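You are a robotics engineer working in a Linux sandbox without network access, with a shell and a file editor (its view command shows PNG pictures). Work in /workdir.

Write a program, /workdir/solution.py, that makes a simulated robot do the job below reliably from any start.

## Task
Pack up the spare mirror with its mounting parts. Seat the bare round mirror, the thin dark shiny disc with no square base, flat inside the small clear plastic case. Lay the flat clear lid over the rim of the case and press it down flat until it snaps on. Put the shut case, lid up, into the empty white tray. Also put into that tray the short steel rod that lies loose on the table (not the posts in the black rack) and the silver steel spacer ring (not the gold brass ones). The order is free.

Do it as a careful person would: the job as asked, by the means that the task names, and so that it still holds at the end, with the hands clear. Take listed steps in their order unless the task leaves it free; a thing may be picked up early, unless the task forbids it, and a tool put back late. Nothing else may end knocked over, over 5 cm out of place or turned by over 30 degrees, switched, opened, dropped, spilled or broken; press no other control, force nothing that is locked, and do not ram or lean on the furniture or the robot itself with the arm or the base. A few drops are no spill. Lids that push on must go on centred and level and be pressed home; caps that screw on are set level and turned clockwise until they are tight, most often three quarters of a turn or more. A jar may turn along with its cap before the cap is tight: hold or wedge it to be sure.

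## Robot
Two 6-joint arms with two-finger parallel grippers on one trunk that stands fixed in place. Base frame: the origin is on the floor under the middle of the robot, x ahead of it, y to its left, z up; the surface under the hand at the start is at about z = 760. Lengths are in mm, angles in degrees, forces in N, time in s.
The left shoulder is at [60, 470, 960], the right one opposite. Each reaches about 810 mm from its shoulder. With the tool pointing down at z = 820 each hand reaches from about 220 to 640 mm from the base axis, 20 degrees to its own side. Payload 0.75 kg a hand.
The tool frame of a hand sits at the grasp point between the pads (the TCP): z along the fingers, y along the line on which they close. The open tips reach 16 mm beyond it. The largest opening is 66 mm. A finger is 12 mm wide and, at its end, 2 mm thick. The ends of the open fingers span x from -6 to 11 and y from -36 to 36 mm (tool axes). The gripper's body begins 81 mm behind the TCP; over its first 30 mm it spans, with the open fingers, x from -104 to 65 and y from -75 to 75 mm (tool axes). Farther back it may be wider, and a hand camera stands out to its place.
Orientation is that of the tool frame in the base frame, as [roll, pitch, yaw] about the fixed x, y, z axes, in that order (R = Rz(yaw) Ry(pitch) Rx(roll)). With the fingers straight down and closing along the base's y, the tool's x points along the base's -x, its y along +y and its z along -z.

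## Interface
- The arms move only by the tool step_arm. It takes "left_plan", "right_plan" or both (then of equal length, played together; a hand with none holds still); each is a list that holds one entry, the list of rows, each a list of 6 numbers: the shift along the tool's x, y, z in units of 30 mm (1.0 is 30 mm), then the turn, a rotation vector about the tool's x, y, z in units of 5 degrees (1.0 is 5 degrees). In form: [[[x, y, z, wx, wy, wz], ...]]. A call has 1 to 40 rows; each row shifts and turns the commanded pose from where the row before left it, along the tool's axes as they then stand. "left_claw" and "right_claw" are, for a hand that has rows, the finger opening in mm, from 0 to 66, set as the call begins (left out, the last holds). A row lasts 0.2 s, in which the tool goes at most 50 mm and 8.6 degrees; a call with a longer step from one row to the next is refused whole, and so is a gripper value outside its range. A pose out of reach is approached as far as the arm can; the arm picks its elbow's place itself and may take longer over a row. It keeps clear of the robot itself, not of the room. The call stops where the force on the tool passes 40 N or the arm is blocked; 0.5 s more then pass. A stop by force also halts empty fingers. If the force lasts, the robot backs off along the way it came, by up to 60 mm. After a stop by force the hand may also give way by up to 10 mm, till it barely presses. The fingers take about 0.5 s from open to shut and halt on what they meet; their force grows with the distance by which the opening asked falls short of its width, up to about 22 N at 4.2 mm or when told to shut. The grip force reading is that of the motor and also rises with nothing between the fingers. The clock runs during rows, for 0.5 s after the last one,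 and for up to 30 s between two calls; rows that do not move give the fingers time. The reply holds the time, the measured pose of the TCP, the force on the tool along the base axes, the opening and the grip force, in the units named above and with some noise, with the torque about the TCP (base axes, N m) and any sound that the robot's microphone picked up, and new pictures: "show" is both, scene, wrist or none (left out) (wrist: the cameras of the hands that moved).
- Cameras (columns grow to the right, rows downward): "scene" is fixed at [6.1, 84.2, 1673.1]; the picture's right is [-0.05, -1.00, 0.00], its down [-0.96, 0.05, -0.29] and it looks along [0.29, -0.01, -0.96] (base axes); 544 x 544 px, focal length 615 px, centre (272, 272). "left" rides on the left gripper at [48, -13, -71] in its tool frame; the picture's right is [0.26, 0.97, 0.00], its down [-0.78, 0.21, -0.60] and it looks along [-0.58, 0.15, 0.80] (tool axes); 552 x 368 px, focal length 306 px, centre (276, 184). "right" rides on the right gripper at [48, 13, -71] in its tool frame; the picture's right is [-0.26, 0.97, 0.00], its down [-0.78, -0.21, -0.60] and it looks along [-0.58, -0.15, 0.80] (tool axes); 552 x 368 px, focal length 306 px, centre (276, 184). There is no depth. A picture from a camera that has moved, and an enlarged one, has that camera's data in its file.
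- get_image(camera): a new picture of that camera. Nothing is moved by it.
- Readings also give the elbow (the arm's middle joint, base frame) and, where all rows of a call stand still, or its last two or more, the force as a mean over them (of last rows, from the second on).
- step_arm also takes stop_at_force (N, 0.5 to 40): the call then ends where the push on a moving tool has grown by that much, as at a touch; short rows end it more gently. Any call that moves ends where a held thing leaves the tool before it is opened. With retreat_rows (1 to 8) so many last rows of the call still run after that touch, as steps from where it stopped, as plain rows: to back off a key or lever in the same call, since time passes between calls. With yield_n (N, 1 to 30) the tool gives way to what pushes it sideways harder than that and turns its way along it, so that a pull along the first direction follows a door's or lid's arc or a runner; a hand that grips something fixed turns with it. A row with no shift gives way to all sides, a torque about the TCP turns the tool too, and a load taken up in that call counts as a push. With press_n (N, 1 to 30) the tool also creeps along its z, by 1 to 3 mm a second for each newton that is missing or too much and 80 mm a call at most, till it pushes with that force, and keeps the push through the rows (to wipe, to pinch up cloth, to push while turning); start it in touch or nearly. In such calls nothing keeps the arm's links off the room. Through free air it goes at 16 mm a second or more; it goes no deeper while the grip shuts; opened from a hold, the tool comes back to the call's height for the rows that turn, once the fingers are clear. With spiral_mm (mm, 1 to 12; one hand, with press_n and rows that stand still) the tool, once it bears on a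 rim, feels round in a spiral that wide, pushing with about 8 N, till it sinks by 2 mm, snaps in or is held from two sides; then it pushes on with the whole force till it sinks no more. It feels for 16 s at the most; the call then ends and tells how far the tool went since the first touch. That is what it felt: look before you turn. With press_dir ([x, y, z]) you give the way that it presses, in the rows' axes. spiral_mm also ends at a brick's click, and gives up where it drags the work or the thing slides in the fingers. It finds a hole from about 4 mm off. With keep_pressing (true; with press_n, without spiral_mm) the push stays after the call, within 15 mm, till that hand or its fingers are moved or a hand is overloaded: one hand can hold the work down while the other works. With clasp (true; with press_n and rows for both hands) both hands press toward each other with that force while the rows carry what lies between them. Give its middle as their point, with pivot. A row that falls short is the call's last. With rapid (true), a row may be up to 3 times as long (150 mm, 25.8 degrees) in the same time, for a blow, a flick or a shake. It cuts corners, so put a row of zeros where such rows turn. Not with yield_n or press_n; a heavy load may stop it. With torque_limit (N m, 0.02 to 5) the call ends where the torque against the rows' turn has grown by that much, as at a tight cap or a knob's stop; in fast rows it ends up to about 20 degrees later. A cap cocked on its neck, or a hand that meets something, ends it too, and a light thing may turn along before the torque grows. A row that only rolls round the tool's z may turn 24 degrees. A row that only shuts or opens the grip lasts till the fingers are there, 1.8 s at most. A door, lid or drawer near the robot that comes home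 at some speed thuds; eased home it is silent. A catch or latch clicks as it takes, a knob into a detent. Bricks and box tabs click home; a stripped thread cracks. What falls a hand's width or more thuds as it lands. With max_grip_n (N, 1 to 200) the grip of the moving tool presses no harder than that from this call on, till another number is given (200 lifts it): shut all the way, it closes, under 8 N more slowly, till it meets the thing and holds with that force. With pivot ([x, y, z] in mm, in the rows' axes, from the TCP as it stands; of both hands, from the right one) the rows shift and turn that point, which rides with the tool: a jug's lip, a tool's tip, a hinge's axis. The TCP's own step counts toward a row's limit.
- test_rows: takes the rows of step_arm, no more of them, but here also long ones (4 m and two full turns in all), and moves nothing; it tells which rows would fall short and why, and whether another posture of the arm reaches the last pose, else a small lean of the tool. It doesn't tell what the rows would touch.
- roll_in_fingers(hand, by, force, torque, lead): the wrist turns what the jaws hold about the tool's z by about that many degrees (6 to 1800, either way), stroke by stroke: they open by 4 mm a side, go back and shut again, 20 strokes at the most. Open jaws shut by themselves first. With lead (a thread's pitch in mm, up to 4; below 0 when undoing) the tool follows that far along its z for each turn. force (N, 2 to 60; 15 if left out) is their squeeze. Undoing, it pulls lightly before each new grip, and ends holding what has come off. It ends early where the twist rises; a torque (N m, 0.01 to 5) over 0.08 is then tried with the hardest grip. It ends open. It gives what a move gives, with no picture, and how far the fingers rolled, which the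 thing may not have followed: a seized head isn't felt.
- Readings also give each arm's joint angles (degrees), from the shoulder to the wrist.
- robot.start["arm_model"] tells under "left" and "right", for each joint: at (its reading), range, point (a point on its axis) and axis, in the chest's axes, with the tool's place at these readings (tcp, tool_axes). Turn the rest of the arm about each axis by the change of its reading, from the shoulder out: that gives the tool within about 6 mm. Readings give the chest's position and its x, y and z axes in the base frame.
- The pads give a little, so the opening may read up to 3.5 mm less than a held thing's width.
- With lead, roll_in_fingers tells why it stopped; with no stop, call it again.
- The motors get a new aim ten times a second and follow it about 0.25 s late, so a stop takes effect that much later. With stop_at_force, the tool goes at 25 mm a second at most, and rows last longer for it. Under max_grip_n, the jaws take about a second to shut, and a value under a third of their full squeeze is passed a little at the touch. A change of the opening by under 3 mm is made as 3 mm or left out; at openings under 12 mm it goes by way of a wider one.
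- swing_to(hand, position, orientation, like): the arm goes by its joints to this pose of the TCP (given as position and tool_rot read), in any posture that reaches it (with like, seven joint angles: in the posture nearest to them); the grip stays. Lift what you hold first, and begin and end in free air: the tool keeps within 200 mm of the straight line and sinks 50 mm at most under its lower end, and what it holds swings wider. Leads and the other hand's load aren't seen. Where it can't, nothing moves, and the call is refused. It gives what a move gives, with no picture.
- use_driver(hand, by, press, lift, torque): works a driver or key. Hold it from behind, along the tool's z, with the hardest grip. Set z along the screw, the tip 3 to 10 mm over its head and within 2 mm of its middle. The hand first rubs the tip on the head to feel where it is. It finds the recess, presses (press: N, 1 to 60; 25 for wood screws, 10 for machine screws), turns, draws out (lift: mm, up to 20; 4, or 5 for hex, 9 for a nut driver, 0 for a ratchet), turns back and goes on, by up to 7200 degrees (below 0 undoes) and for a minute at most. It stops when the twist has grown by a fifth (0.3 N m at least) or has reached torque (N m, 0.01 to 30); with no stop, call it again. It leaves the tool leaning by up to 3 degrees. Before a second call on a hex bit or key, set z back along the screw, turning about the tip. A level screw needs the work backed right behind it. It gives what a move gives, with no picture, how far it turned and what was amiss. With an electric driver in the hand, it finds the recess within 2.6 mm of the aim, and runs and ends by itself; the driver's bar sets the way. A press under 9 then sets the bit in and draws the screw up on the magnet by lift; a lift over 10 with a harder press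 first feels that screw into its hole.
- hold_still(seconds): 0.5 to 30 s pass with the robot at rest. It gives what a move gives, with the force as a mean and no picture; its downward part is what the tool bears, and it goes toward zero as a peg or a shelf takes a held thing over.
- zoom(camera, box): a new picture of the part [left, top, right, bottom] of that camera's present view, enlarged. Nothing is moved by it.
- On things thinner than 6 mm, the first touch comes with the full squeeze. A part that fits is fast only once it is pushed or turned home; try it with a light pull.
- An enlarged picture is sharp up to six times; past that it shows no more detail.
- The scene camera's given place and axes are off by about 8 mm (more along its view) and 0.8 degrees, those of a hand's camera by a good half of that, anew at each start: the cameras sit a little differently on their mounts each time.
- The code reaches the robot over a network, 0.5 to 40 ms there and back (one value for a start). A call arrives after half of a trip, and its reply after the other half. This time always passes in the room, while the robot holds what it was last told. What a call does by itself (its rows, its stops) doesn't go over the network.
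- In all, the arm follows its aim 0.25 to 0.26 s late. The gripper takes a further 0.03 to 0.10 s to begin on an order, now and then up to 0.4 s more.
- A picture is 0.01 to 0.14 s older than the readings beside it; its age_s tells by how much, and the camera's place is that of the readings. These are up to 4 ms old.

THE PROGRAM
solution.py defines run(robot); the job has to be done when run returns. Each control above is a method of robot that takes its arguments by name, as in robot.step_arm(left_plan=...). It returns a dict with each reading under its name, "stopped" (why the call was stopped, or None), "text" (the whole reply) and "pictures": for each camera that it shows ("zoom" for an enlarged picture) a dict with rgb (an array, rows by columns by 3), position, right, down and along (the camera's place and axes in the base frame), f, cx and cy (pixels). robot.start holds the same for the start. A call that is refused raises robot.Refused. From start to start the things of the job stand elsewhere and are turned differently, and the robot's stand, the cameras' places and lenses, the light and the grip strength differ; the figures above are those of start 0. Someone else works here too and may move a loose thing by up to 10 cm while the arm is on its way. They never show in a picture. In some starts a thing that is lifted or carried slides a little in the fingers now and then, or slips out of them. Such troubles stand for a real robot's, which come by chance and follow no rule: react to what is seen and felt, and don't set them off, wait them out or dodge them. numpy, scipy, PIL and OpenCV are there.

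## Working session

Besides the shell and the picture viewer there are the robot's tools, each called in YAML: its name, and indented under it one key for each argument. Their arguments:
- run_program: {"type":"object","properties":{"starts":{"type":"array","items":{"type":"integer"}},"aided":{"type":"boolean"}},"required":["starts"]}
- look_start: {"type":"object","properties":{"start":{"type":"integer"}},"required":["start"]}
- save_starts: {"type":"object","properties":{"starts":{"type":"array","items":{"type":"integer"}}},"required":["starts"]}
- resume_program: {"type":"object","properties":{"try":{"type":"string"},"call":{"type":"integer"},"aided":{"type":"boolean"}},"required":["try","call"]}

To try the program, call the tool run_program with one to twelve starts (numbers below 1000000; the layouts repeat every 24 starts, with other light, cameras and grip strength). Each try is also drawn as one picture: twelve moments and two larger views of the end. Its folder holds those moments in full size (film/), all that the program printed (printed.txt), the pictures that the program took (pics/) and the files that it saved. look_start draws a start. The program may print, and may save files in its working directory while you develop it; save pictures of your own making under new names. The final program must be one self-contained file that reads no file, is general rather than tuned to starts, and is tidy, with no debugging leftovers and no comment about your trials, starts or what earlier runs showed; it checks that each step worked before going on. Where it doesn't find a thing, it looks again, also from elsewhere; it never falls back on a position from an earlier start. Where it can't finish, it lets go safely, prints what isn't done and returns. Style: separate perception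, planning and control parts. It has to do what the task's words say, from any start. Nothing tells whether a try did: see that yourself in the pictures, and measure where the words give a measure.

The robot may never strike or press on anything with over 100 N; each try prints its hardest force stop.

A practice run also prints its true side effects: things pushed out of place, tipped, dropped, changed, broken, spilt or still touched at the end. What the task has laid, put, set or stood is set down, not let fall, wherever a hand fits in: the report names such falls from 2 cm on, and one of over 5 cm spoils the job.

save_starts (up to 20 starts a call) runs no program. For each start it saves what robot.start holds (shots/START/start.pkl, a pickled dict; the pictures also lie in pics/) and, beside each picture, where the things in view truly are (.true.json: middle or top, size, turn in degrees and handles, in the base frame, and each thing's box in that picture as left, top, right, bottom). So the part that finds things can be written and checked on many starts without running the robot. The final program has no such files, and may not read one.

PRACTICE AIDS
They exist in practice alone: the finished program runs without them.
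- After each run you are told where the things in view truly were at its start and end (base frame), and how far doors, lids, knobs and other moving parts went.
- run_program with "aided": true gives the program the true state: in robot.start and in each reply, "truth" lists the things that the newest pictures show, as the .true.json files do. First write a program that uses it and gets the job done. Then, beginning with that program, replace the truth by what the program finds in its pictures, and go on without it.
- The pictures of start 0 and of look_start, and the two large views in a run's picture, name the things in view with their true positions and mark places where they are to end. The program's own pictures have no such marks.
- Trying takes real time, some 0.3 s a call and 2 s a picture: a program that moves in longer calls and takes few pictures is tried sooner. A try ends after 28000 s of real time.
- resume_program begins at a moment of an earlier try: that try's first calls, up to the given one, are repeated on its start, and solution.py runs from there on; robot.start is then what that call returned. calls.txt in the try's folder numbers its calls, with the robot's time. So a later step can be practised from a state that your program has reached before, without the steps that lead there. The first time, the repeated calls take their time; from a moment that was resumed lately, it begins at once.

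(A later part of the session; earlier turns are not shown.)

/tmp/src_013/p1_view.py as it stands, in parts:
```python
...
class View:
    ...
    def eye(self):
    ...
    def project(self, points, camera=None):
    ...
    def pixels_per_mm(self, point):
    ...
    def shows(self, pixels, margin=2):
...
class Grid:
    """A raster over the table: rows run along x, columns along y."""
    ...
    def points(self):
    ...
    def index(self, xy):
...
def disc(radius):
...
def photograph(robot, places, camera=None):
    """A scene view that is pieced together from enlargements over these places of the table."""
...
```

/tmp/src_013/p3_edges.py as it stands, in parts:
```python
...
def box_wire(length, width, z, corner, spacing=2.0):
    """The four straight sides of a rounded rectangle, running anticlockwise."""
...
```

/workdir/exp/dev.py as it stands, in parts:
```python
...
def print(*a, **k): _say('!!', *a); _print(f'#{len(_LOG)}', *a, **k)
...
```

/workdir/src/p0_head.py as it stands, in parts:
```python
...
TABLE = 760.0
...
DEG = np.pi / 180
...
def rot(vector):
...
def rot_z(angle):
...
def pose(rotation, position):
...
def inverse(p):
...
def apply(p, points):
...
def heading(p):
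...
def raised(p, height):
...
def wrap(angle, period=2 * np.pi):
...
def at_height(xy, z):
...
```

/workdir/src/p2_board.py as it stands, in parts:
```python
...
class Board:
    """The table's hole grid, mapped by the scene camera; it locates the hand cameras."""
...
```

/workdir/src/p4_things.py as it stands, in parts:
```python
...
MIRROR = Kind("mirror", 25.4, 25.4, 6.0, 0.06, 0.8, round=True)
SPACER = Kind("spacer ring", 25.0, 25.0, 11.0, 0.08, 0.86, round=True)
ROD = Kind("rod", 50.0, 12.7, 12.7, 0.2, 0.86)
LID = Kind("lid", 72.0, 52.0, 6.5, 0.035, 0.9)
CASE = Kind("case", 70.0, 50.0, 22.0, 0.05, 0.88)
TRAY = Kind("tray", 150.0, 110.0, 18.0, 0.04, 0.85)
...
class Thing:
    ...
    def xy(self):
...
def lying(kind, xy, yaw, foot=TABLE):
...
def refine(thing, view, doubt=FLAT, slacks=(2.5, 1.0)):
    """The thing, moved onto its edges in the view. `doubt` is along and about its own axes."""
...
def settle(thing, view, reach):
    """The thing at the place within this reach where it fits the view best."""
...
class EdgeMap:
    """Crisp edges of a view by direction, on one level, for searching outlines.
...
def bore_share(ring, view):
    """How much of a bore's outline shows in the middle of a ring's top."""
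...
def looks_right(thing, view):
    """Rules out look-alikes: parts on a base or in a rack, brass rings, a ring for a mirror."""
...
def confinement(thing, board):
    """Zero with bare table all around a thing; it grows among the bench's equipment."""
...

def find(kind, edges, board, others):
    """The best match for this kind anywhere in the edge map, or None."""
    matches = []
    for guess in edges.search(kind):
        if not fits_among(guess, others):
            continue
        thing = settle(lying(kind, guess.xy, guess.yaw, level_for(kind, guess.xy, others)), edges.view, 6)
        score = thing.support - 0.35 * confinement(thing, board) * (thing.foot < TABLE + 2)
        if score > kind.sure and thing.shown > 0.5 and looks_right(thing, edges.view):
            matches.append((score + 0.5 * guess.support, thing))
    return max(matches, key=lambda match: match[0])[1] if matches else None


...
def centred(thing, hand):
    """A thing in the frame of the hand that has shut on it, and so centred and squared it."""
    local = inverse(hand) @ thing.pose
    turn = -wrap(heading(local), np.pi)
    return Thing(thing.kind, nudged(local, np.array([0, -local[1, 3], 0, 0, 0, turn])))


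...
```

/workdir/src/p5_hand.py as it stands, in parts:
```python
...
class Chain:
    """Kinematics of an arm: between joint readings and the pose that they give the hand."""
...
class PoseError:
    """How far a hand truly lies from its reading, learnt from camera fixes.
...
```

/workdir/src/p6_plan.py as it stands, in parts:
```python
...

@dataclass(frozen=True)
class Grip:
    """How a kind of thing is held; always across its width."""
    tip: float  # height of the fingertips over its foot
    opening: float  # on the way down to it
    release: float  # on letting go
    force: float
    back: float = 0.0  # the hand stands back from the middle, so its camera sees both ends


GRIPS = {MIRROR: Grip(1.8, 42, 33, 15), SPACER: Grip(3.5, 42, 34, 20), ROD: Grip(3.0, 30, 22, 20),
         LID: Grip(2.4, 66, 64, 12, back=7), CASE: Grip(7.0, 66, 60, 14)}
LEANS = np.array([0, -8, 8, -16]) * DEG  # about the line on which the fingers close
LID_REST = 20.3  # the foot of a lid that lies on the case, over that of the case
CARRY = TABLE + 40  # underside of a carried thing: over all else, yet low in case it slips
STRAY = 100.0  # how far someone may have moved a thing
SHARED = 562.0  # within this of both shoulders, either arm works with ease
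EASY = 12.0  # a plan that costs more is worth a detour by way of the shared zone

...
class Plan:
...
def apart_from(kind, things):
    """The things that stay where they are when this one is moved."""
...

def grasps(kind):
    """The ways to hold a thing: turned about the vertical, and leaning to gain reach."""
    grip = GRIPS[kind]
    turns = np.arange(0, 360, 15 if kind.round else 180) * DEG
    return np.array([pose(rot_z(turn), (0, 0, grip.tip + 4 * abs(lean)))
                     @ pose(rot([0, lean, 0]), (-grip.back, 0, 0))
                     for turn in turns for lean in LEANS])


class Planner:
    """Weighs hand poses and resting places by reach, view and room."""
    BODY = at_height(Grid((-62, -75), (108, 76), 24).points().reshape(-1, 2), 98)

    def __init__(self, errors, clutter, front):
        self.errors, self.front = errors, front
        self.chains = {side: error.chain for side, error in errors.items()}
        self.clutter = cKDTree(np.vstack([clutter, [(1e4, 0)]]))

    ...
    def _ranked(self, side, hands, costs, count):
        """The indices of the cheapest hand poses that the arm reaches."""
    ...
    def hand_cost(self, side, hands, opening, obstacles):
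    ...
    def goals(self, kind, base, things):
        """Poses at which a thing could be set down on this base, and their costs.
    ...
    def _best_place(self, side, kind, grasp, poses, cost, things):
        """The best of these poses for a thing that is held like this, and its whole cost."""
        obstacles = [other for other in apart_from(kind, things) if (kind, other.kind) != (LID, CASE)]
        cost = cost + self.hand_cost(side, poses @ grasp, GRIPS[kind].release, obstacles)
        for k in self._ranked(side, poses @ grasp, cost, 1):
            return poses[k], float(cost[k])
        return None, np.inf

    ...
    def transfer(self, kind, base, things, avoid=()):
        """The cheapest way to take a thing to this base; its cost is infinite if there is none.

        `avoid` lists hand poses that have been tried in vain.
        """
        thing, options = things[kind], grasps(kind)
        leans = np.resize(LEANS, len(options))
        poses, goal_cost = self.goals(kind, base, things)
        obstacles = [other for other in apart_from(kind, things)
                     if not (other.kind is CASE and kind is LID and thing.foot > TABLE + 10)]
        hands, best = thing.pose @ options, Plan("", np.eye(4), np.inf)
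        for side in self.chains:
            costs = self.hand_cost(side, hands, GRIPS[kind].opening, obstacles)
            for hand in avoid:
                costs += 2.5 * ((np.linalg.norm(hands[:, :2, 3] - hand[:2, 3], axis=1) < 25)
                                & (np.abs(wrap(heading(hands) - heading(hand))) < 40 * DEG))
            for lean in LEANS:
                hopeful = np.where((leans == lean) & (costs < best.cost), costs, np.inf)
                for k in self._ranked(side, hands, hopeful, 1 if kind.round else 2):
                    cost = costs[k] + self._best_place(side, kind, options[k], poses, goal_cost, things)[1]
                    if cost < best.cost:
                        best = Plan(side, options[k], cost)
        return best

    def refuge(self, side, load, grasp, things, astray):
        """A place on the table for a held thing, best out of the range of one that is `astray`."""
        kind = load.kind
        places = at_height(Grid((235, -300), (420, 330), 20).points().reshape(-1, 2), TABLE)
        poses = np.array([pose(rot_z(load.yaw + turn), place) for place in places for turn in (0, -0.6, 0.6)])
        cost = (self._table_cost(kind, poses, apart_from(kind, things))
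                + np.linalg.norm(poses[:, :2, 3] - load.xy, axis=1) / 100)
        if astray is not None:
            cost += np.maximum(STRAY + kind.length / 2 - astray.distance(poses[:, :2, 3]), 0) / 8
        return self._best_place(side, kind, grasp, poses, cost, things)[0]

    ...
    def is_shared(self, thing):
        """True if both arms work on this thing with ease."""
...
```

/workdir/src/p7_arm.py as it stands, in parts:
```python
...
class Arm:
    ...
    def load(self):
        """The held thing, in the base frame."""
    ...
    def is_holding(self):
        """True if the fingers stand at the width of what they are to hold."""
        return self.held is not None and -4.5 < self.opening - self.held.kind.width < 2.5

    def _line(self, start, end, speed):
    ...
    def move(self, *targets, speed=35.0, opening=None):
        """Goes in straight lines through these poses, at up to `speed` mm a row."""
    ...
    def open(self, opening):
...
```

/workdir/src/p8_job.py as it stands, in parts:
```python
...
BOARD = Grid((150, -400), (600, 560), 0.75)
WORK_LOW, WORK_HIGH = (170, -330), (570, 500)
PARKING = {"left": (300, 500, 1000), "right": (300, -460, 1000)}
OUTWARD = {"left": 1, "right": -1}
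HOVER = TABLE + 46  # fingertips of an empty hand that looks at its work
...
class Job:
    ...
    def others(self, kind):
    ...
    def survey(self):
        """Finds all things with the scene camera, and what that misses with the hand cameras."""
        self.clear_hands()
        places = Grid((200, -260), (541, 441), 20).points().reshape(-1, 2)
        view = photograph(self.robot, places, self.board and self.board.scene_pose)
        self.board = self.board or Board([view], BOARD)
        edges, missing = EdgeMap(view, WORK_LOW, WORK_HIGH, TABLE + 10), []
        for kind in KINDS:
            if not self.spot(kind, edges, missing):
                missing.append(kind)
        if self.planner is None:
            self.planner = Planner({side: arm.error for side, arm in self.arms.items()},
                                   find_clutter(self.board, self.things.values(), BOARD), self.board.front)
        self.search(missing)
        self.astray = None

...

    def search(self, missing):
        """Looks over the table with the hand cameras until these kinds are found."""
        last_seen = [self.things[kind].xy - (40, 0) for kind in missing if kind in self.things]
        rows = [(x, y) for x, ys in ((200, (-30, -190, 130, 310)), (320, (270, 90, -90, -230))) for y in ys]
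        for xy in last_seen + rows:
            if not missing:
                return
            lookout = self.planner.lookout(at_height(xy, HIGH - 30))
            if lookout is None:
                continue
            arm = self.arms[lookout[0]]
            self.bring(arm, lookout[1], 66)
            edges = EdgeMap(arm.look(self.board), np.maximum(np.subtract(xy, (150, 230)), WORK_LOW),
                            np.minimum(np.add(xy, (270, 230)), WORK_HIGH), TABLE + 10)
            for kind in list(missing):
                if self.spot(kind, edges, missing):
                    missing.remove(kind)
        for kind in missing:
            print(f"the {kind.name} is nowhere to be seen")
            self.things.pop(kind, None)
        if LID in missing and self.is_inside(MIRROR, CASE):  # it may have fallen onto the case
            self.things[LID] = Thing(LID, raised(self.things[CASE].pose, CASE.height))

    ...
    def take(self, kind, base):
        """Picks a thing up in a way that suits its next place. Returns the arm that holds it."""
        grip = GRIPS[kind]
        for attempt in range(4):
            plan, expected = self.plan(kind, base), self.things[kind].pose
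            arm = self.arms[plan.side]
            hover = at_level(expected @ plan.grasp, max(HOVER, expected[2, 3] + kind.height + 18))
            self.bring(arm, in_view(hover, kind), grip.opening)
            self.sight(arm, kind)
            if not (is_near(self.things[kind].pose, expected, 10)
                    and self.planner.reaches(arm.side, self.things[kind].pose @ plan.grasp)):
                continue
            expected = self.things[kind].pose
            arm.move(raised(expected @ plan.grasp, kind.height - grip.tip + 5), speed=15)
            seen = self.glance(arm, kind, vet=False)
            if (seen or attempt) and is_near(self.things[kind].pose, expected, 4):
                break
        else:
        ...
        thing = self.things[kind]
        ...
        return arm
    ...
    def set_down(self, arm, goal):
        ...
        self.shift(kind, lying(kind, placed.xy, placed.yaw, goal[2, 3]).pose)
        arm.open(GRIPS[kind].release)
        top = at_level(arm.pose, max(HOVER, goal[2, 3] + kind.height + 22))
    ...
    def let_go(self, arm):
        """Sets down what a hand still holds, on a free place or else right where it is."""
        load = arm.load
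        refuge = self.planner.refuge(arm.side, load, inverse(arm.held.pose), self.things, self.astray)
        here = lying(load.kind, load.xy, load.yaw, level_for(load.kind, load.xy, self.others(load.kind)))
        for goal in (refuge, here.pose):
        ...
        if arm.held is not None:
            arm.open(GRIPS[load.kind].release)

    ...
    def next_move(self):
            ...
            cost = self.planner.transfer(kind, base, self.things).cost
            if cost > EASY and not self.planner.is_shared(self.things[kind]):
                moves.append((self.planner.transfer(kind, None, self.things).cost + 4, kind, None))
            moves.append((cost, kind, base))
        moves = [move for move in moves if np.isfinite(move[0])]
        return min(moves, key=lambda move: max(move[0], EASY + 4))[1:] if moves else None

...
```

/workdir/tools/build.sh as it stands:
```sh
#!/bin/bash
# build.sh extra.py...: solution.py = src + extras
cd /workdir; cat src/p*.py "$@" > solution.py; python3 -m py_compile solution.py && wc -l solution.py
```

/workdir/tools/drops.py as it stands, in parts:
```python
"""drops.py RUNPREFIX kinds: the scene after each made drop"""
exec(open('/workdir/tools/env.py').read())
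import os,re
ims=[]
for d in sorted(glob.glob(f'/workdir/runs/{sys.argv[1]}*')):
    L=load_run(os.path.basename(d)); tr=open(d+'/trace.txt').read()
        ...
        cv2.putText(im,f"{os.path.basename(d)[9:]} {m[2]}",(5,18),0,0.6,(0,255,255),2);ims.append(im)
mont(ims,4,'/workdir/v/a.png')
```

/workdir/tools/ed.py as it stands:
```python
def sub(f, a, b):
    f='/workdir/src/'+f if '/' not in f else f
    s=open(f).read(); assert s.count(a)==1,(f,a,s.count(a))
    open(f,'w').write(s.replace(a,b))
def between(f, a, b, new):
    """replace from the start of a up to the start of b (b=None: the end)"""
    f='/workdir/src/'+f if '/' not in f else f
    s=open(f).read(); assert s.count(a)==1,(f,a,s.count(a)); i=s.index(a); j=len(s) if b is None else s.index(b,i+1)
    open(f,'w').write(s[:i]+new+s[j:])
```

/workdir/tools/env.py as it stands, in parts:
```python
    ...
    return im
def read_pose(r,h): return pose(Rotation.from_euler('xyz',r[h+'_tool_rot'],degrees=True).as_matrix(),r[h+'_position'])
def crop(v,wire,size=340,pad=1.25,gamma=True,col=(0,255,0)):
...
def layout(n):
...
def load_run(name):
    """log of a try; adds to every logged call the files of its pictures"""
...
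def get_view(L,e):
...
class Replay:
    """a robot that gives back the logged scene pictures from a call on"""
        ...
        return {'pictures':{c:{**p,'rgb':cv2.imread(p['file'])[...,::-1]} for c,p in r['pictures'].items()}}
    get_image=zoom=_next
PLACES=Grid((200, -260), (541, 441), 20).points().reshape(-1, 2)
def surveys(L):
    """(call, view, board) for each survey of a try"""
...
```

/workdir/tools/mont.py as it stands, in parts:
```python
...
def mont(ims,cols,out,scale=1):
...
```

```bash
cd /workdir; for s in 98 101 105 106; do echo == $s; grep -B5 -A9 "!! the .* arm was stopped" runs/025_start$s/trace.txt | cut -c1-150 | grep -v "'stopped'\|spot tray\|spot case\|spot lid\|spot mirror"; done; echo; head -30 runs/025_start104/trace.txt | cut -c1-120 | grep mirror;  grep "spot mirror" runs/025_start104/trace.txt | tail -3
```

```text
== 98
#119   l sees spacer ring: (288.2,-1.0,759.9 y0.0 t0.0) moved 0.2 s0.98 v1.00 hand (287.6,-0.3,774.8 y-0.2 t0.3) 
#125   lowered 4>3.7/4N 4>3.5/4N 2>2.7/3N 2>1.2/4N 0>0.6/4N 0>-0.7/5N off [ 0.9 -0.2 -0.7  0.  -0.1 -0. ]
#126   grip w23.8
#128   held spacer ring (-1.8,0.0,-2.3 y0.0 t0.3) w23.8 
#129 !! the left arm was stopped: stopped in row 10 (left hand): the held thing left the tool; the commanded pose is now the measured one
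#140   spot rod: (457.3,-55.5,760.0 y28.9 t0.0) s1.00
#140   spot spacer ring: (326.7,69.3,760.0 y0.0 t0.0) s0.99
#140 PLAN spacer ring -> tray left cost 0.3
#142   l sees spacer ring: NO hand (328.1,73.6,797.7 y0.3 t1.2) 
#144   l sees spacer ring: NO hand (293.6,75.5,814.8 y0.4 t1.9) 
== 101
#150   l sees rod: (361.3,71.3,759.9 y170.1 t0.0) moved 0.0 s0.96 v1.00 hand (362.2,71.3,777.2 y-10.0 t0.3) 
#153   lowered 4>3.8/6N 2>1.8/5N 0>-0.3/4N off [-0.6  0.1 -0.3 -0.1  0.  -0. ]
#154   grip w11.4
#156   held rod (-0.2,-0.0,-3.0 y180.0 t0.2) w11.4 
#157 !! the left arm was stopped: stopped in row 11 (left hand): the held thing left the tool; the commanded pose is now the measured one
#170   spot rod: (334.4,173.5,760.0 y161.7 t0.0) s1.00
#170   spot spacer ring: (399.0,239.0,763.8 y-21.4 t0.0) s0.97
#170 !! the rod is not in the tray
== 105
#170   l sees rod: (265.6,-2.2,759.9 y60.2 t0.0) moved 0.2 s1.00 v1.00 hand (268.8,0.2,794.9 y60.4 t2.2) 
#172   l sees rod: (265.6,-2.2,759.8 y60.2 t0.0) moved 0.1 s0.97 v1.00 hand (265.8,-0.4,773.6 y60.5 t0.7) 
#178   lowered 4>2.8/6N 3>1.7/4N 0>1.1/4N 0>2.2/-7N 0>-2.0/3N 0>1.5/-7N off [ 0.4 -1.1  1.5 -0.3 -0.1  0. ]
#179   grip w11.3
#180 !! the left arm was stopped: stopped in row 7 (left hand): the held thing left the tool; the commanded pose is now the measured one
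#192   spot rod: (270.1,-3.4,759.8 y60.2 t0.0) s1.00
#192   spot spacer ring: (312.0,142.6,763.8 y-39.4 t0.0) s0.97
#192 PLAN rod -> tray left cost 4.0
#194   l sees rod: NO hand (274.3,8.3,794.4 y-120.1 t2.0) 
#196   l sees rod: (270.0,-3.7,759.8 y60.3 t0.0) moved 0.3 s0.99 v1.00 hand (291.5,39.2,814.0 y-120.2 t2.2) 
== 106
#163   grip w11.6
#165   held rod (0.4,0.0,-0.5 y180.0 t0.2) w11.2 
#167   held rod (0.4,0.0,-0.5 y180.0 t0.2) w11.2 
#167   l sees tray: (409.5,206.8,760.0 y86.0 t0.0) kept 0.0 s0.99 v1.00 hand (406.9,162.4,803.6 y85.9 t0.9) 
#168 !! the left arm was stopped: stopped in row 4 (left hand): the held thing left the tool; the commanded pose is now the measured one
#179   spot rod: (409.9,161.0,763.9 y79.7 t0.0) s1.00
#179   spot spacer ring: (389.9,176.6,763.8 y70.8 t0.0) s0.96
#179 !! the job is done

#9   spot mirror: NO
#13   spot mirror: NO
#15   spot mirror: NO
#21   spot mirror: NO
#23   spot mirror: NO
#25   spot mirror: NO
#27   spot mirror: NO
#31   spot mirror: NO
#33   spot mirror: NO
#33 !! the mirror is nowhere to be seen
#86   spot mirror: NO
#88   spot mirror: (270.2,-102.8,760.0 y0.0 t0.0) s0.86
#205   spot mirror: (307.8,219.1,767.9 y-1.2 t0.0) s1.00
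```

```bash
cd /workdir; cat > tools/slips.py <<'E'
"""slips.py RUNPREFIX: where held things were when they left the hand, and the scene after it"""
exec(open('/workdir/tools/env.py').read())
import os,re
ims=[]
for d in sorted(glob.glob(f'/workdir/runs/{sys.argv[1]}*')):
    tr=open(d+'/trace.txt').read()
    ms=list(re.finditer(r'#(\d+) !! (the (\w+) arm was stopped.*left the tool|the (\w+) hand does not hold)',tr))
    if not ms: continue
    L=load_run(os.path.basename(d))
    calls=[i for i,(n,k,r) in enumerate(L['log']) if n=='get_image']
    v=photograph(Replay(L,calls[0]),PLACES);board=Board([v],BOARD)
    for m in ms:
        n=int(m[1]); side=m[3] or m[4]; r=L['log'][n-1][2]
        name=re.findall(r'PLAN (.*?) ->',tr[:m.start()])[-1]
        mv=[e for e in L['moves'] if e['call']<n and e['side']==side][-1]
        r0=L['log'][mv['call']-1][2]; at=mv['end'][:3,3]+np.subtract(r[side+'_position'],r0[side+'_position'])
        c=[i for i in calls if i>=n][0]; v=photograph(Replay(L,c),PLACES,board.scene_pose)
        e=[e for e in L['spots'] if e['call']>c and e['kind']==name][0]
        print(os.path.basename(d),name,'from',mv['end'][:3,3].round(),'hand stopped at',at.round(),'found',e['ok'] and e['thing'][:3,3].round(), 'heard',r.get('heard'))
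        im=crop(v,apply(lying(TRAY,at[:2],0).pose,box_wire(230,230,0,1,300)),size=380,pad=1,gamma=False)
        cv2.putText(im,f"{os.path.basename(d)[9:]} {name}",(5,18),0,0.6,(0,255,255),2);ims.append(im)
if ims: mont(ims,4,'/workdir/v/a.png')
E
python3 tools/slips.py 02[0-5]
```

```text
020_start25 spacer ring from [348.  52. 801.] hand stopped at [315. 139. 805.] found [319. 112. 760.] heard None
023_start36 rod from [339.  32. 762.] hand stopped at [339.  32. 803.] found [336.  33. 760.] heard None
024_start32 mirror from [277. -93. 804.] hand stopped at [333. -16. 802.] found [264. -66. 760.] heard None
025_start101 rod from [360.  72. 799.] hand stopped at [321. 209. 809.] found [334. 173. 760.] heard None
025_start105 rod from [266.  -3. 764.] hand stopped at [267.  -3. 804.] found [270.  -3. 760.] heard None
025_start106 rod from [407. 162. 803.] hand stopped at [428. 173. 800.] found [410. 161. 764.] heard None
025_start98 spacer ring from [289.   1. 799.] hand stopped at [349. 118. 805.] found [327.  69. 760.] heard None
```

View /workdir/v/a.png

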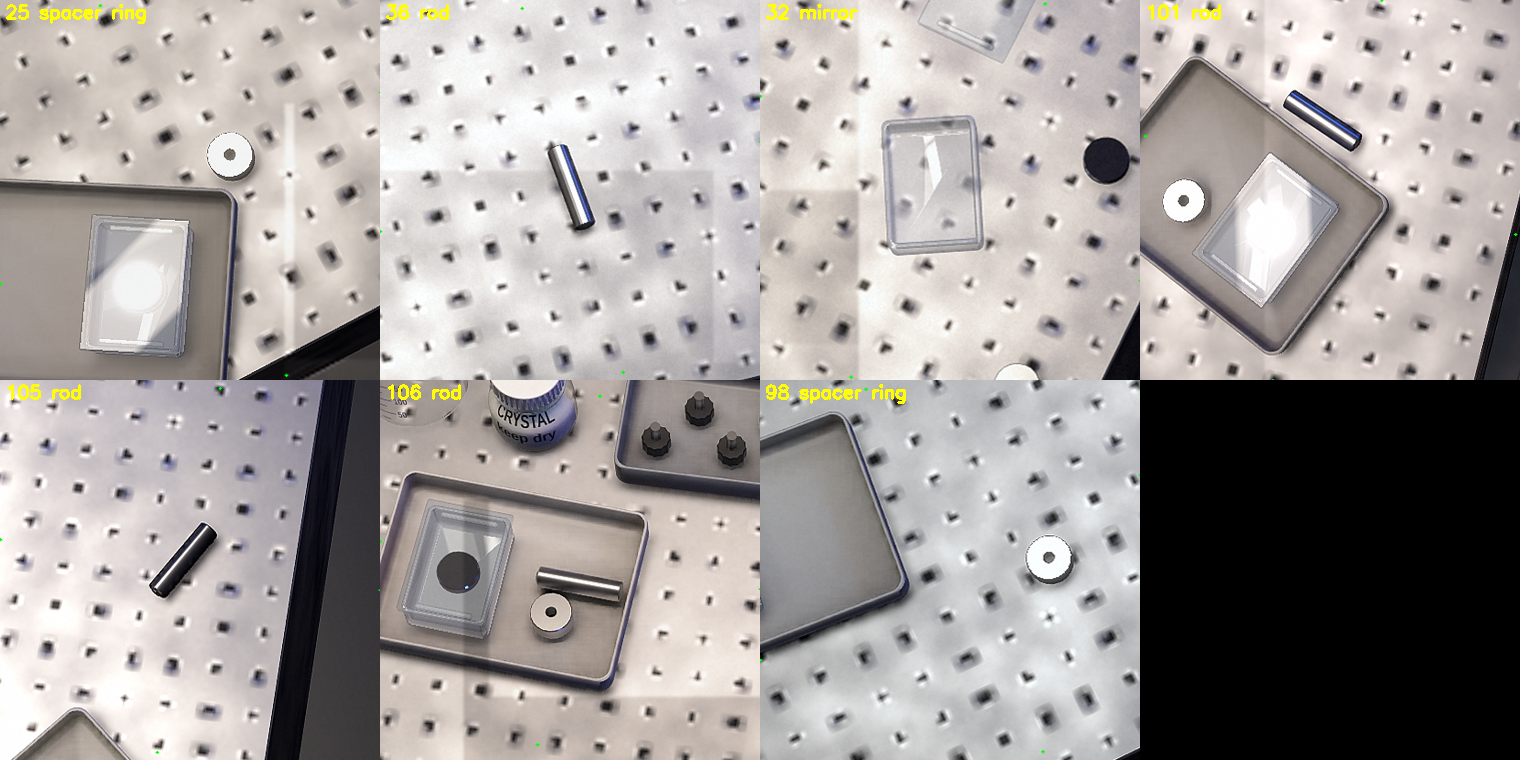

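```bash
cd /workdir; grep -A8 "spacer ring is not where" runs/025_start98/trace.txt | grep "spot spacer"; grep -B4 -A8 "mirror is not where" runs/025_start96/trace.txt | grep mirror | cut -c1-130; grep "spot mirror" runs/025_start96/trace.txt | head -1; cat > /tmp/a1.py <<'E'
exec(open('/workdir/tools/env.py').read())
L=load_run('025_start104')
c,v,b=next(surveys(L))
edges=EdgeMap(v,WORK_LOW,WORK_HIGH,TABLE+10)
m=lying(MIRROR,(270.2,-102.8),0)
print([(g.xy.round(),round(g.support,2)) for g in edges.search(MIRROR)])
ims=[]
def rep(v):
    t=settle(m,v,6); print(t.xy,round(t.support,2),round(t.shown,2),'looks',looks_right(t,v),'bore',round(bore_share(refine(Thing(SPACER,t.pose),v),v),2),'conf',confinement(t,b))
    ims.append(crop(v,t.edges(v),size=300,pad=2.5,gamma=False))
rep(v)
for e in L['views']:
    if e['call'] in (21,23,25,27,31,33,88) and e['pose'] is not None:
        w=get_view(L,e)
        if w.shows(w.project(m.pose[:3,3])): print(e['call']); rep(w)
mont(ims,5,'/workdir/v/a.png')
E
python3 /tmp/a1.py
```

```text
#156   spot spacer ring: (421.1,76.1,760.0 y0.0 t0.0) s1.00
#31 PLAN mirror -> case right cost 3.3
#37   r sees mirror: NO hand (274.8,-66.2,802.4 y-44.8 t0.4) 
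#39   r sees mirror: NO hand (250.8,-40.8,821.6 y-44.9 t0.7) 
#41   r sees mirror: NO hand (262.8,-55.1,822.8 y-19.8 t0.3) 
#41 !! the mirror is not where it was
#51   spot mirror: (248.3,-139.3,760.0 y0.0 t0.0) s1.00
#51 PLAN mirror -> case right cost 3.2
#53   r sees mirror: (248.0,-139.0,760.0 y0.0 t0.0) moved 0.4 s0.95 v1.00 hand (249.2,-143.6,799.4 y0.2 t1.1) 
#10   spot mirror: (276.1,-64.5,760.0 y0.0 t0.0) s1.00
[(array([249.,  57.]), np.float32(0.9)), (array([519., 219.]), np.float32(0.7)), (array([ 561., -244.]), np.float32(0.64)), (array([ 269., -102.]), np.float32(0.64)), (array([517., 209.]), np.float32(0.63)), (array([529., -61.]), np.float32(0.62)), (array([547.,  61.]), np.float32(0.62)), (array([ 530., -102.]), np.float32(0.62)), (array([526., 302.]), np.float32(0.6)), (array([517., -97.]), np.float32(0.6)), (array([ 517., -137.]), np.float32(0.6)), (array([ 529., -143.]), np.float32(0.59))]
[ 271.22 -103.41] 0.72 1.0 looks True bore 0.03 conf 0
88
[ 270.16 -102.81] 0.85 1.0 looks True bore 0.15 conf 0
```

View /workdir/v/a.png

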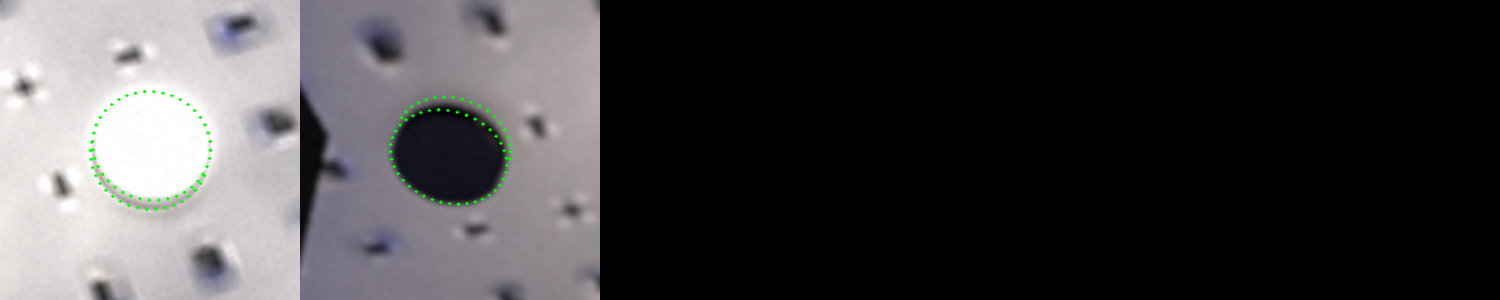

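```bash
cd /workdir; cat > /tmp/a2.py <<'E'
exec(open('/workdir/tools/env.py').read())
L=load_run('025_start104')
g=Grid((170,-330),(570,500),2.0);P=at_height(g.points(),TABLE+5)
calls=sorted({e['call'] for e in L['spots'] if e['kind']=='mirror' and 10<e['call']<40})
cover=np.zeros(g.shape);ims=[]
for e in L['views']:
    if e['call'] in calls:
        w=get_view(L,e); hand=w.pose@inverse(e['mount']); print(e['call'],e['side'],hand[:3,3].round(),round(heading(hand)/DEG))
        s=w.shows(w.project(P))&(w.pixels_per_mm(P)>1.0); s=cv2.erode(np.uint8(s),disc(7)); cover+=s
        im=np.dstack([s*200]*3).astype(np.uint8)[::-1,::-1].copy(); i,j=g.index(hand[:2,3]); cv2.circle(im,(int(g.shape[1]-j),int(g.shape[0]-i)),3,(0,0,255),-1)
        i,j=g.index((270,-103)); cv2.circle(im,(int(g.shape[1]-j),int(g.shape[0]-i)),6,(0,255,0),1); ims.append(np.pad(im,((2,2),(2,2),(0,0)),constant_values=90))
ims.append(np.pad(np.dstack([np.minimum(cover*90,255)]*3).astype(np.uint8)[::-1,::-1],((2,2),(2,2),(0,0))))
mont(ims,3,'/workdir/v/a.png')
E
python3 /tmp/a2.py
```

```text
13 right [202. -32. 867.] 0
15 right [ 200. -190.  872.] 0
21 left [204. 132. 872.] 0
23 left [202. 310. 870.] 0
25 left [317. 272. 863.] 0
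27 left [320.  91. 868.] 0
31 right [322. -94. 864.] 0
33 right [ 320. -228.  871.] 0
```

View /workdir/v/a.png

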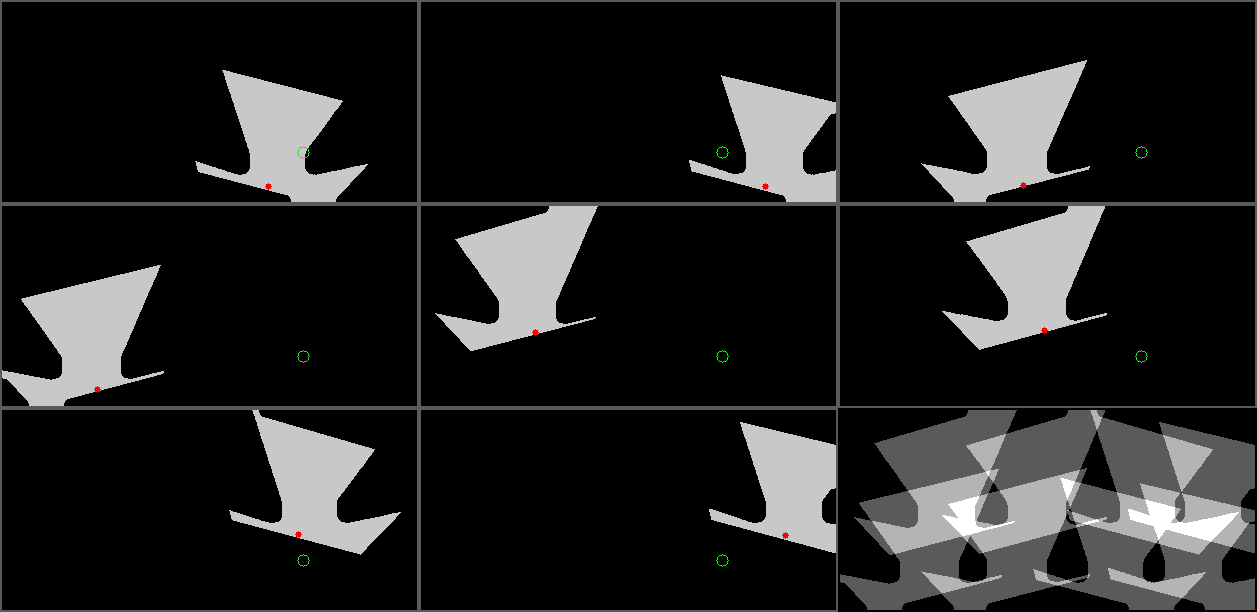

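```bash
cd /workdir; grep -n "GRIPS\|grasps(" src/*.py; cat > /tmp/e4.py <<'E'
exec(open('/workdir/tools/ed.py').read())
P='p6_plan.py';J='p8_job.py';T='p4_things.py'
between(P,'@dataclass(frozen=True)\nclass Grip:','LEANS = ','''@dataclass(frozen=True)
class Grip:
    """A way to hold a kind of thing."""
    tip: float  # height of the fingertips over its foot
    opening: float  # on the way down to it
    release: float  # on letting go
    force: float
    back: float = 0.0  # how far the hand stands back from the middle
    turn: float = 0.0  # zero where the fingers close across its width
    cost: float = 0.0


# The hand camera has to see both ends of the lid. A rod along a wall is taken by its ends.
GRIPS = {MIRROR: [Grip(1.8, 42, 33, 15)], SPACER: [Grip(3.5, 42, 34, 20)],
         LID: [Grip(2.4, 66, 64, 12, back=7)], CASE: [Grip(7.0, 66, 60, 14)],
         ROD: [Grip(3.0, 30, 22, 20)] + [Grip(3.0, 66, 60, 20, back, 90 * DEG, 20 + abs(back))
                                         for back in (0, 4, -4)]}
''')
between(P,'def grasps(kind):','class Planner:','''def grasps(kind, grip):
    """The hand's poses for a grip: turned about the vertical, and leaning to gain reach."""
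    turns = grip.turn + np.arange(0, 360, 15 if kind.round else 180) * DEG
    return np.array([pose(rot_z(turn), (0, 0, grip.tip + 4 * abs(lean)))
                     @ pose(rot([0, lean, 0]), (-grip.back, 0, 0))
                     for turn in turns for lean in LEANS])


def grip_of(kind, grasp):
    """The grip that goes with this pose of the hand in a thing's frame."""
    return max(GRIPS[kind], key=lambda grip: abs(np.cos(heading(grasp) - grip.turn)))


''')
sub(P,'GRIPS[kind].release, obstacles','grip_of(kind, grasp).release, obstacles')
between(P,'        thing, options = things[kind], grasps(kind)','    def refuge(','''        thing, best = things[kind], Plan("", np.eye(4), np.inf)
        poses, goal_cost = self.goals(kind, base, things)
        obstacles = [other for other in apart_from(kind, things)
                     if not (other.kind is CASE and kind is LID and thing.foot > TABLE + 10)]
        for grip, side in itertools.product(GRIPS[kind], self.chains):
            options = grasps(kind, grip)
            hands, leans = thing.pose @ options, np.resize(LEANS, len(options))
            costs = grip.cost + self.hand_cost(side, hands, grip.opening, obstacles)
            for hand in avoid:
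                costs += 2.5 * ((np.linalg.norm(hands[:, :2, 3] - hand[:2, 3], axis=1) < 25)
                                & (np.abs(wrap(heading(hands) - heading(hand))) < 40 * DEG))
            for lean in LEANS:
                hopeful = np.where((leans == lean) & (costs < best.cost), costs, np.inf)
                for k in self._ranked(side, hands, hopeful, 1 if kind.round else 2):
                    cost = costs[k] + self._best_place(side, kind, options[k], poses, goal_cost, things)[1]
                    if cost < best.cost:
                        best = Plan(side, options[k], cost)
        return best

''')
sub(T,'''    turn = -wrap(heading(local), np.pi)
''','''    turn = -wrap(heading(local), np.pi / 2 if thing.kind is ROD else np.pi)
''')
sub('p7_arm.py','''        """True if the fingers stand at the width of what they are to hold."""
        return self.held is not None and -4.5 < self.opening - self.held.kind.width < 2.5
''','''        """True if the fingers stand as far apart as what they are to hold."""
        if self.held is None:
            return False
        endwise = abs(self.held.pose[1, 0]) > 0.7
        return -4.5 < self.opening - (self.held.kind.length if endwise else self.held.kind.width) < 2.5
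''')
sub(J,'''        grip = GRIPS[kind]
        for attempt in range(4):
            plan, expected = self.plan(kind, base), self.things[kind].pose
            arm = self.arms[plan.side]
''','''        for attempt in range(4):
            plan, expected = self.plan(kind, base), self.things[kind].pose
            arm, grip = self.arms[plan.side], grip_of(kind, plan.grasp)
''')
sub(J,'arm.open(GRIPS[kind].release)','arm.open(grip_of(kind, grasp).release)')
sub(J,'''        load = arm.load
        refuge = self.planner.refuge(arm.side, load, inverse(arm.held.pose), self.things, self.astray)
''','''        load, grasp = arm.load, inverse(arm.held.pose)
        refuge = self.planner.refuge(arm.side, load, grasp, self.things, self.astray)
''')
sub(J,'arm.open(GRIPS[load.kind].release)','arm.open(grip_of(load.kind, grasp).release)')
sub(J,'''        moves = [move for move in moves if np.isfinite(move[0])]
''','')
# search
sub(T,'''def find(kind, edges, board, others):
    """The best match for this kind anywhere in the edge map, or None."""
''','''def find(kind, edges, board, others, lenience=0.0):
    """The best match for this kind anywhere in the edge map, or None."""
''')
sub(T,'''        if score > kind.sure and thing.shown''','''        if score > kind.sure - lenience and thing.shown''')
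sub(J,'''        self.search(missing)
''','''        hints = [hint for kind in missing for hint in
                 (self.things.get(kind), find(kind, edges, self.board, self.others(kind), 0.2)) if hint]
        self.search(missing, hints)
''')
sub(J,'''    def search(self, missing):
        """Looks over the table with the hand cameras until these kinds are found."""
        last_seen = [self.things[kind].xy - (40, 0) for kind in missing if kind in self.things]
        rows = [(x, y) for x, ys in ((200, (-30, -190, 130, 310)), (320, (270, 90, -90, -230))) for y in ys]
        for xy in last_seen + rows:
''','''    def search(self, missing, hints):
        """Looks with the hand cameras, first at the hints, until these kinds are found."""
        for xy in [np.maximum(hint.xy - (50, 0), (200, -np.inf)) for hint in hints] + LOOKOUTS:
''')
sub(J,'''OUTWARD = ''','''LOOKOUTS = ([(200, y) for y in (-230, -130, -30, 70, 170, 270, 370)]
            + [(320, y) for y in (320, 190, 60, -70, -200)])
OUTWARD = ''')
E
python3 /tmp/e4.py;  python3 /tmp/p1.py 2>&1 | tail -24 | cut -c1-200 | sed 's/.*| spa/spa/' ; grep -A12 '"steel post"' shots/0/pics/000_scene.true.json | tr -d '\n ' | cut -c1-300
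```

```text
src/p6_plan.py:17:GRIPS = {MIRROR: Grip(1.8, 42, 33, 15), SPACER: Grip(3.5, 42, 34, 20), ROD: Grip(3.0, 30, 22, 20),
src/p6_plan.py:82:def grasps(kind):
src/p6_plan.py:84:    grip = GRIPS[kind]
src/p6_plan.py:180:        cost = cost + self.hand_cost(side, poses @ grasp, GRIPS[kind].release, obstacles)
src/p6_plan.py:198:        thing, options = things[kind], grasps(kind)
src/p6_plan.py:205:            costs = self.hand_cost(side, hands, GRIPS[kind].opening, obstacles)
src/p8_job.py:235:        grip = GRIPS[kind]
src/p8_job.py:304:        arm.open(GRIPS[kind].release)
src/p8_job.py:341:            arm.open(GRIPS[load.kind].release)
spa l 0.0 h-6>2 | rod l 0.7 h1>2 0.3s
spa l 0.0 h-43>29 (direct 14) | rod l 12.9 h20>-60 @260,0 | rod l 0.9 h-60>59 0.6s
spa l 0.5 h42>-64 (direct inf) | rod r 11.9 h30>60 L @260,0 | rod l 3.6 h60>-94 1.3s
spa l 0.0 h-8>34 | rod l 7.4 h84>64 0.9s
spa l 4.1 h-84>42 | rod l 5.7 h-84>12 1.0s
spa l 1.0 h27>-37 | rod l 3.4 h-10>-22 0.9s
spa l 2.2 h-36>-42 | rod l 4.6 h14>-12 0.9s
spa l 0.3 h45>-69 (direct inf) | rod r 4.9 h-27>60 @260,0 | rod l 2.4 h60>-69 1.2s
spa l 0.0 h-15>-0 | rod l 10.4 h28>0 0.8s
spa l 0.0 h-16>-39 (direct inf) | rod r 9.8 h48>60 @260,0 | rod l 0.9 h60>-39 1.2s
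spa l 1.0 h-7>-94 | rod l 10.2 h-34>86 0.9s
spa l 0.0 h2>-8 | rod l 3.4 h48>-8 0.9s
spa l 0.6 h-44>5 | rod l 6.4 h-97>5 0.3s
spa l 0.0 h-22>40 | rod l 1.7 h83>70 0.9s
spa l 0.0 h-37>32 (direct inf) | rod r 2.9 h48>60 @260,0 | rod l 0.9 h60>32 1.3s
spa l 0.0 h25>30 (direct 15) | rod l 14.7 h-42>-60 L @260,0 | rod l 1.1 h-60>60 1.1s
spa l 0.0 h-5>-7 | rod l 1.9 h77>-7 0.8s
spa l 0.0 h-2>-14 | rod l 6.6 h29>-14 0.8s
spa l 0.7 h-80>-52 | rod l 6.9 h-62>-82 0.3s
spa l 1.9 h-14>-35 | rod l 7.3 h18>-5 0.8s
spa l 1.3 h-7>55 | rod l 3.8 h-32>55 0.9s
spa l 0.0 h-30>-4 (direct inf) | rod r 12.2 h13>60 L @260,0 | rod l 0.
spa l 2.9 h-37>32 | rod l 4.5 h-49>2 0.9s
spa l 0.0 h-44>28 | rod l 11.9 h-67>28 L 0.9s
{"time_s":0.0,"things":[{"name":"roundmirror","centre":[259.0,-66.0,763.0],"size":[25.0,25.0,6.0],"yaw":-166.0,"tilt":0,"foot_top_z":[760.0,766.0],"box":[350,263,367,280]},{"name":"edgecase","top":[337.0,15.0,764.0],"size":[64.0,44.0],"yaw":-5.0},{"name":"clearopticscase","centre":[337.0,15.0,771.0]
```

```bash
cd /workdir; cat > /tmp/p2.py <<'E'
exec(open('tools/env.py').read())
st=pickle.load(open('shots/0/start.pkl','rb'))
ch={s:Chain(st,s) for s in('left','right')}
cl=Grid((490,-300),(600,450),25).points().reshape(-1,2)
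P=Planner({s:PoseError(c) for s,c in ch.items()},cl,200)
for n in range(0,24,2):
    T=layout(n);tray=T[TRAY];s=f'{n:2d}'
    T[CASE]=Thing(CASE,tray.pose@pose(rot_z(np.pi/2),(30,0,3.8)));T[LID]=Thing(LID,raised(T[CASE].pose,LID_REST));del T[MIRROR];T[SPACER]=Thing(SPACER,tray.pose@pose(rot_z(0),(-30,23,3.8)))
    for x,y,t in((0,1,0),(0,-1,0),(1,0,90),(-1,0,90)):
      for gap in (4.4,9,16):
        T[ROD]=Thing(ROD,tray.pose@pose(rot_z(t*DEG),(x*(75+gap),y*(55+gap),0)))
        if T[ROD].xy[1]>tray.xy[1]+10 or T[ROD].xy[0]<205: continue
        p=P.transfer(ROD,TRAY,T); s+=f' {p.cost:.0f}{p.side[:1]}'+('' if np.isfinite(p.cost) else f'({P.transfer(ROD,None,T).cost:.0f})')
      s+=' |'
    print(s)
E
python3 /tmp/p2.py; tools/build.sh exp/dev.py; sed -n 155,160p runs/025_start101/calls.txt
```

```text
 0 inf(36) inf(28) inf(22) | | inf(37) inf(29) inf(23) | inf(40) inf(32) inf(26) |
 2 inf(37) inf(29) inf(23) | inf(41) inf(33) inf(28) | | inf(36) inf(28) inf(22) |
 4 | inf(37) inf(29) inf(23) | | inf(37) inf(29) inf(23) |
 6 inf(36) inf(29) inf(22) | | | inf(43) inf(34) inf(29) |
 8 | inf(36) inf(28) inf(22) | inf(39) inf(31) inf(25) | inf(37) inf(29) inf(23) |
10 inf(37) inf(29) inf(23) | inf(43) inf(35) inf(30) | | inf(37) inf(29) inf(23) |
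12 | inf(36) inf(28) inf(22) | inf(36) inf(27) inf(21) | |
14 | inf(35) inf(27) inf(21) | | inf(38) inf(30) inf(23) |
16 | inf(36) inf(28) inf(22) | inf(40) inf(32) inf(26) | inf(37) |
18 inf(37) inf(29) inf(23) | inf(40) inf(31) inf(26) | | inf(36) inf(28) inf(22) |
20 | inf(40) inf(32) inf(26) | | inf(37) inf(29) inf(23) |
22 inf(36) inf(28) inf(22) | | inf(37) inf(29) inf(23) | inf(43) inf(35) inf(30) |
2029 solution.py
155 245.8 s step_arm
156 246.6 s step_arm
157 249.8 s step_arm
158 251.2 s step_arm
159 253.2 s step_arm
160 257.3 s step_arm
```

```bash
cd /workdir; cat > /tmp/e5.py <<'E'
exec(open('/workdir/tools/ed.py').read())
J='p8_job.py'
sub(J,'''            if cost > EASY and not self.planner.is_shared(self.things[kind]):
''','''            if cost == np.inf or (cost > EASY and not self.planner.is_shared(self.things[kind])):
''')
E
python3 /tmp/e5.py; tools/build.sh exp/dev.py; cat > exp/resume_note.txt <<'E'
resume_program starts the program afresh (robot.start = that call's reply); arm_model may be missing there.
E
grep -n "arm_model" -r exp/*.py | head
```

```text
2029 solution.py
exp/kin.py:12:        m=start['arm_model'][h]
```

run_program:
  starts: [101,104]

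```text
start 101: the program ran to its end; ended at 298 s after 197 calls; force stops 0; side effects: none; picture: runs/026_start101/film.png
truly, at the start (base frame, mm): round mirror middle [317.0, -63.0, 763.0], turned 11.0 degrees; edge case top [404.0, -46.0, 764.0], turned 67.0 degrees; clear optics case middle [404.0, -46.0, 771.0], turned 67.0 degrees; drying tray top [362.0, 221.0, 761.0], turned 158.0 degrees; steel post middle [352.0, 60.0, 766.0], turned -100.0 degrees; drying tray middle [362.0, 221.0, 769.0], turned 158.0 degrees; steel spacer middle [280.0, 62.0, 765.0], turned 27.0 degrees; lid middle [535.0, 385.0, 943.0], turned -90.0 degrees; lid middle [520.0, 210.0, 810.0], turned -90.0 degrees; deionised water bottle middle [535.0, 385.0, 854.0], turned -90.0 degrees; lab beaker middle [535.0, 290.0, 807.0], turned -90.0 degrees; crystal jar middle [520.0, 210.0, 786.0], turned -90.0 degrees; optics case lid middle [350.0, -140.0, 763.0], turned -90.0 degrees; upper mirror knob middle [517.0, -232.0, 862.0], turned to 0.0 degrees (shut 0.0, open 120.0); thumbscrew middle [508.0, 133.0, 775.0], turned -90.0 degrees; lower mirror knob middle [541.0, -208.0, 828.0], turned to 0.0 degrees (shut 0.0, open 120.0)
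truly, at the end (base frame, mm): round mirror middle [335.0, 232.0, 771.0], turned -68.0 degrees; edge case top [337.0, 231.0, 768.0], turned 68.0 degrees; clear optics case middle [337.0, 231.0, 775.0], turned 68.0 degrees; drying tray top [362.0, 221.0, 761.0], turned 158.0 degrees; steel post middle [385.0, 191.0, 770.0], turned -112.0 degrees; drying tray middle [362.0, 221.0, 769.0], turned 158.0 degrees; steel spacer middle [390.0, 228.0, 769.0], turned 6.0 degrees; waveplate lever middle [564.0, -428.0, 854.0], turned to -0.0 degrees (shut 0.0, open 46.0); cured mirror middle [483.0, -400.0, 768.0], turned -98.0 degrees; hex key middle [485.0, -540.0, 762.0], turned -90.0 degrees; optics case lid middle [337.0, 231.0, 787.0], turned -112.0 degrees; upper mirror knob middle [517.0, -232.0, 862.0], turned to 0.0 degrees (shut 0.0, open 120.0); filter wheel middle [584.0, -618.0, 845.0], turned to 0.0 degrees (shut 0.0, open 270.0); lab beaker middle [535.0, 290.0, 807.0], turned -90.0 degrees; beam shutter middle [560.0, -692.0, 865.0], slid to 0.0 (shut 0.0, open 25.0); lower mirror knob middle [541.0, -208.0, 828.0], turned to 0.0 degrees (shut 0.0, open 120.0)
truly, parts that move: upper mirror knob turns from 0 (shut) to 120 (open) degrees: 0 at the start, 0 to 0 on the way, 0 at the end; lower mirror knob turns from 0 (shut) to 120 (open) degrees: 0 at the start, 0 to 0 on the way, 0 at the end; waveplate lever turns from 0 (shut) to 46 (open) degrees: -0 at the start, -0 to -0 on the way, -0 at the end; filter wheel turns from 0 (shut) to 270 (open) degrees: 0 at the start, 0 to 0 on the way, 0 at the end; beam shutter slides from 0 (shut) to 25 (open) mm: 0 at the start, 0 to 0 on the way, 0 at the end
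#39 the mirror is not where it was
#197 the job is done
calls 197 pics 69 cpu 18

start 104: the program ran to its end; ended at 300 s after 173 calls; force stops 0; side effects: none; picture: runs/026_start104/film.png
truly, at the start (base frame, mm): round mirror middle [264.0, -108.0, 763.0], turned 165.0 degrees; edge case top [345.0, 37.0, 764.0], turned 119.0 degrees; clear optics case middle [345.0, 37.0, 771.0], turned 119.0 degrees; drying tray top [331.0, 218.0, 761.0], turned 0.0 degrees; steel post middle [432.0, 52.0, 766.0], turned -62.0 degrees; drying tray middle [331.0, 218.0, 769.0], turned 0.0 degrees; steel spacer middle [239.0, 52.0, 765.0], turned 60.0 degrees; optics case lid middle [350.0, -140.0, 763.0], turned -90.0 degrees; long optical post middle [510.0, -20.0, 803.0], turned -90.0 degrees; short optical post middle [510.0, -60.0, 791.0], turned -90.0 degrees; lid middle [535.0, 385.0, 943.0], turned -90.0 degrees; post rack middle [510.0, -80.0, 773.0], turned -90.0 degrees; lid middle [520.0, 210.0, 810.0], turned -90.0 degrees; upper mirror knob middle [517.0, -232.0, 862.0], turned to 0.0 degrees (shut 0.0, open 120.0); lower mirror knob middle [541.0, -208.0, 828.0], turned to 0.0 degrees (shut 0.0, open 120.0); crystal jar middle [520.0, 210.0, 786.0], turned -90.0 degrees
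truly, at the end (base frame, mm): round mirror middle [304.0, 220.0, 771.0], turned -16.0 degrees; edge case top [303.0, 218.0, 768.0], turned 90.0 degrees; clear optics case middle [303.0, 218.0, 775.0], turned 90.0 degrees; drying tray top [331.0, 218.0, 761.0], turned 0.0 degrees; steel post middle [363.0, 239.0, 770.0], turned -91.0 degrees; drying tray middle [331.0, 218.0, 769.0], turned 0.0 degrees; steel spacer middle [356.0, 200.0, 769.0], turned 61.0 degrees; waveplate lever middle [564.0, -428.0, 854.0], turned to -0.0 degrees (shut 0.0, open 46.0); cured mirror middle [483.0, -400.0, 768.0], turned -98.0 degrees; deionised water bottle middle [535.0, 385.0, 854.0], turned -90.0 degrees; hex key middle [485.0, -540.0, 762.0], turned -90.0 degrees; upper mirror knob middle [517.0, -232.0, 862.0], turned to 0.0 degrees (shut 0.0, open 120.0); optics case lid middle [303.0, 218.0, 787.0], turned 90.0 degrees; filter wheel middle [584.0, -618.0, 845.0], turned to 0.0 degrees (shut 0.0, open 270.0); beam shutter middle [560.0, -692.0, 865.0], slid to 0.0 (shut 0.0, open 25.0); lab beaker middle [535.0, 290.0, 807.0], turned -90.0 degrees
truly, parts that move: upper mirror knob turns from 0 (shut) to 120 (open) degrees: 0 at the start, 0 to 0 on the way, 0 at the end; lower mirror knob turns from 0 (shut) to 120 (open) degrees: 0 at the start, 0 to 0 on the way, 0 at the end; waveplate lever turns from 0 (shut) to 46 (open) degrees: -0 at the start, -0 to -0 on the way, -0 at the end; filter wheel turns from 0 (shut) to 270 (open) degrees: 0 at the start, 0 to 0 on the way, 0 at the end; beam shutter slides from 0 (shut) to 25 (open) mm: 0 at the start, 0 to 0 on the way, 0 at the end
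#173 the job is done
calls 173 pics 52 cpu 16
```

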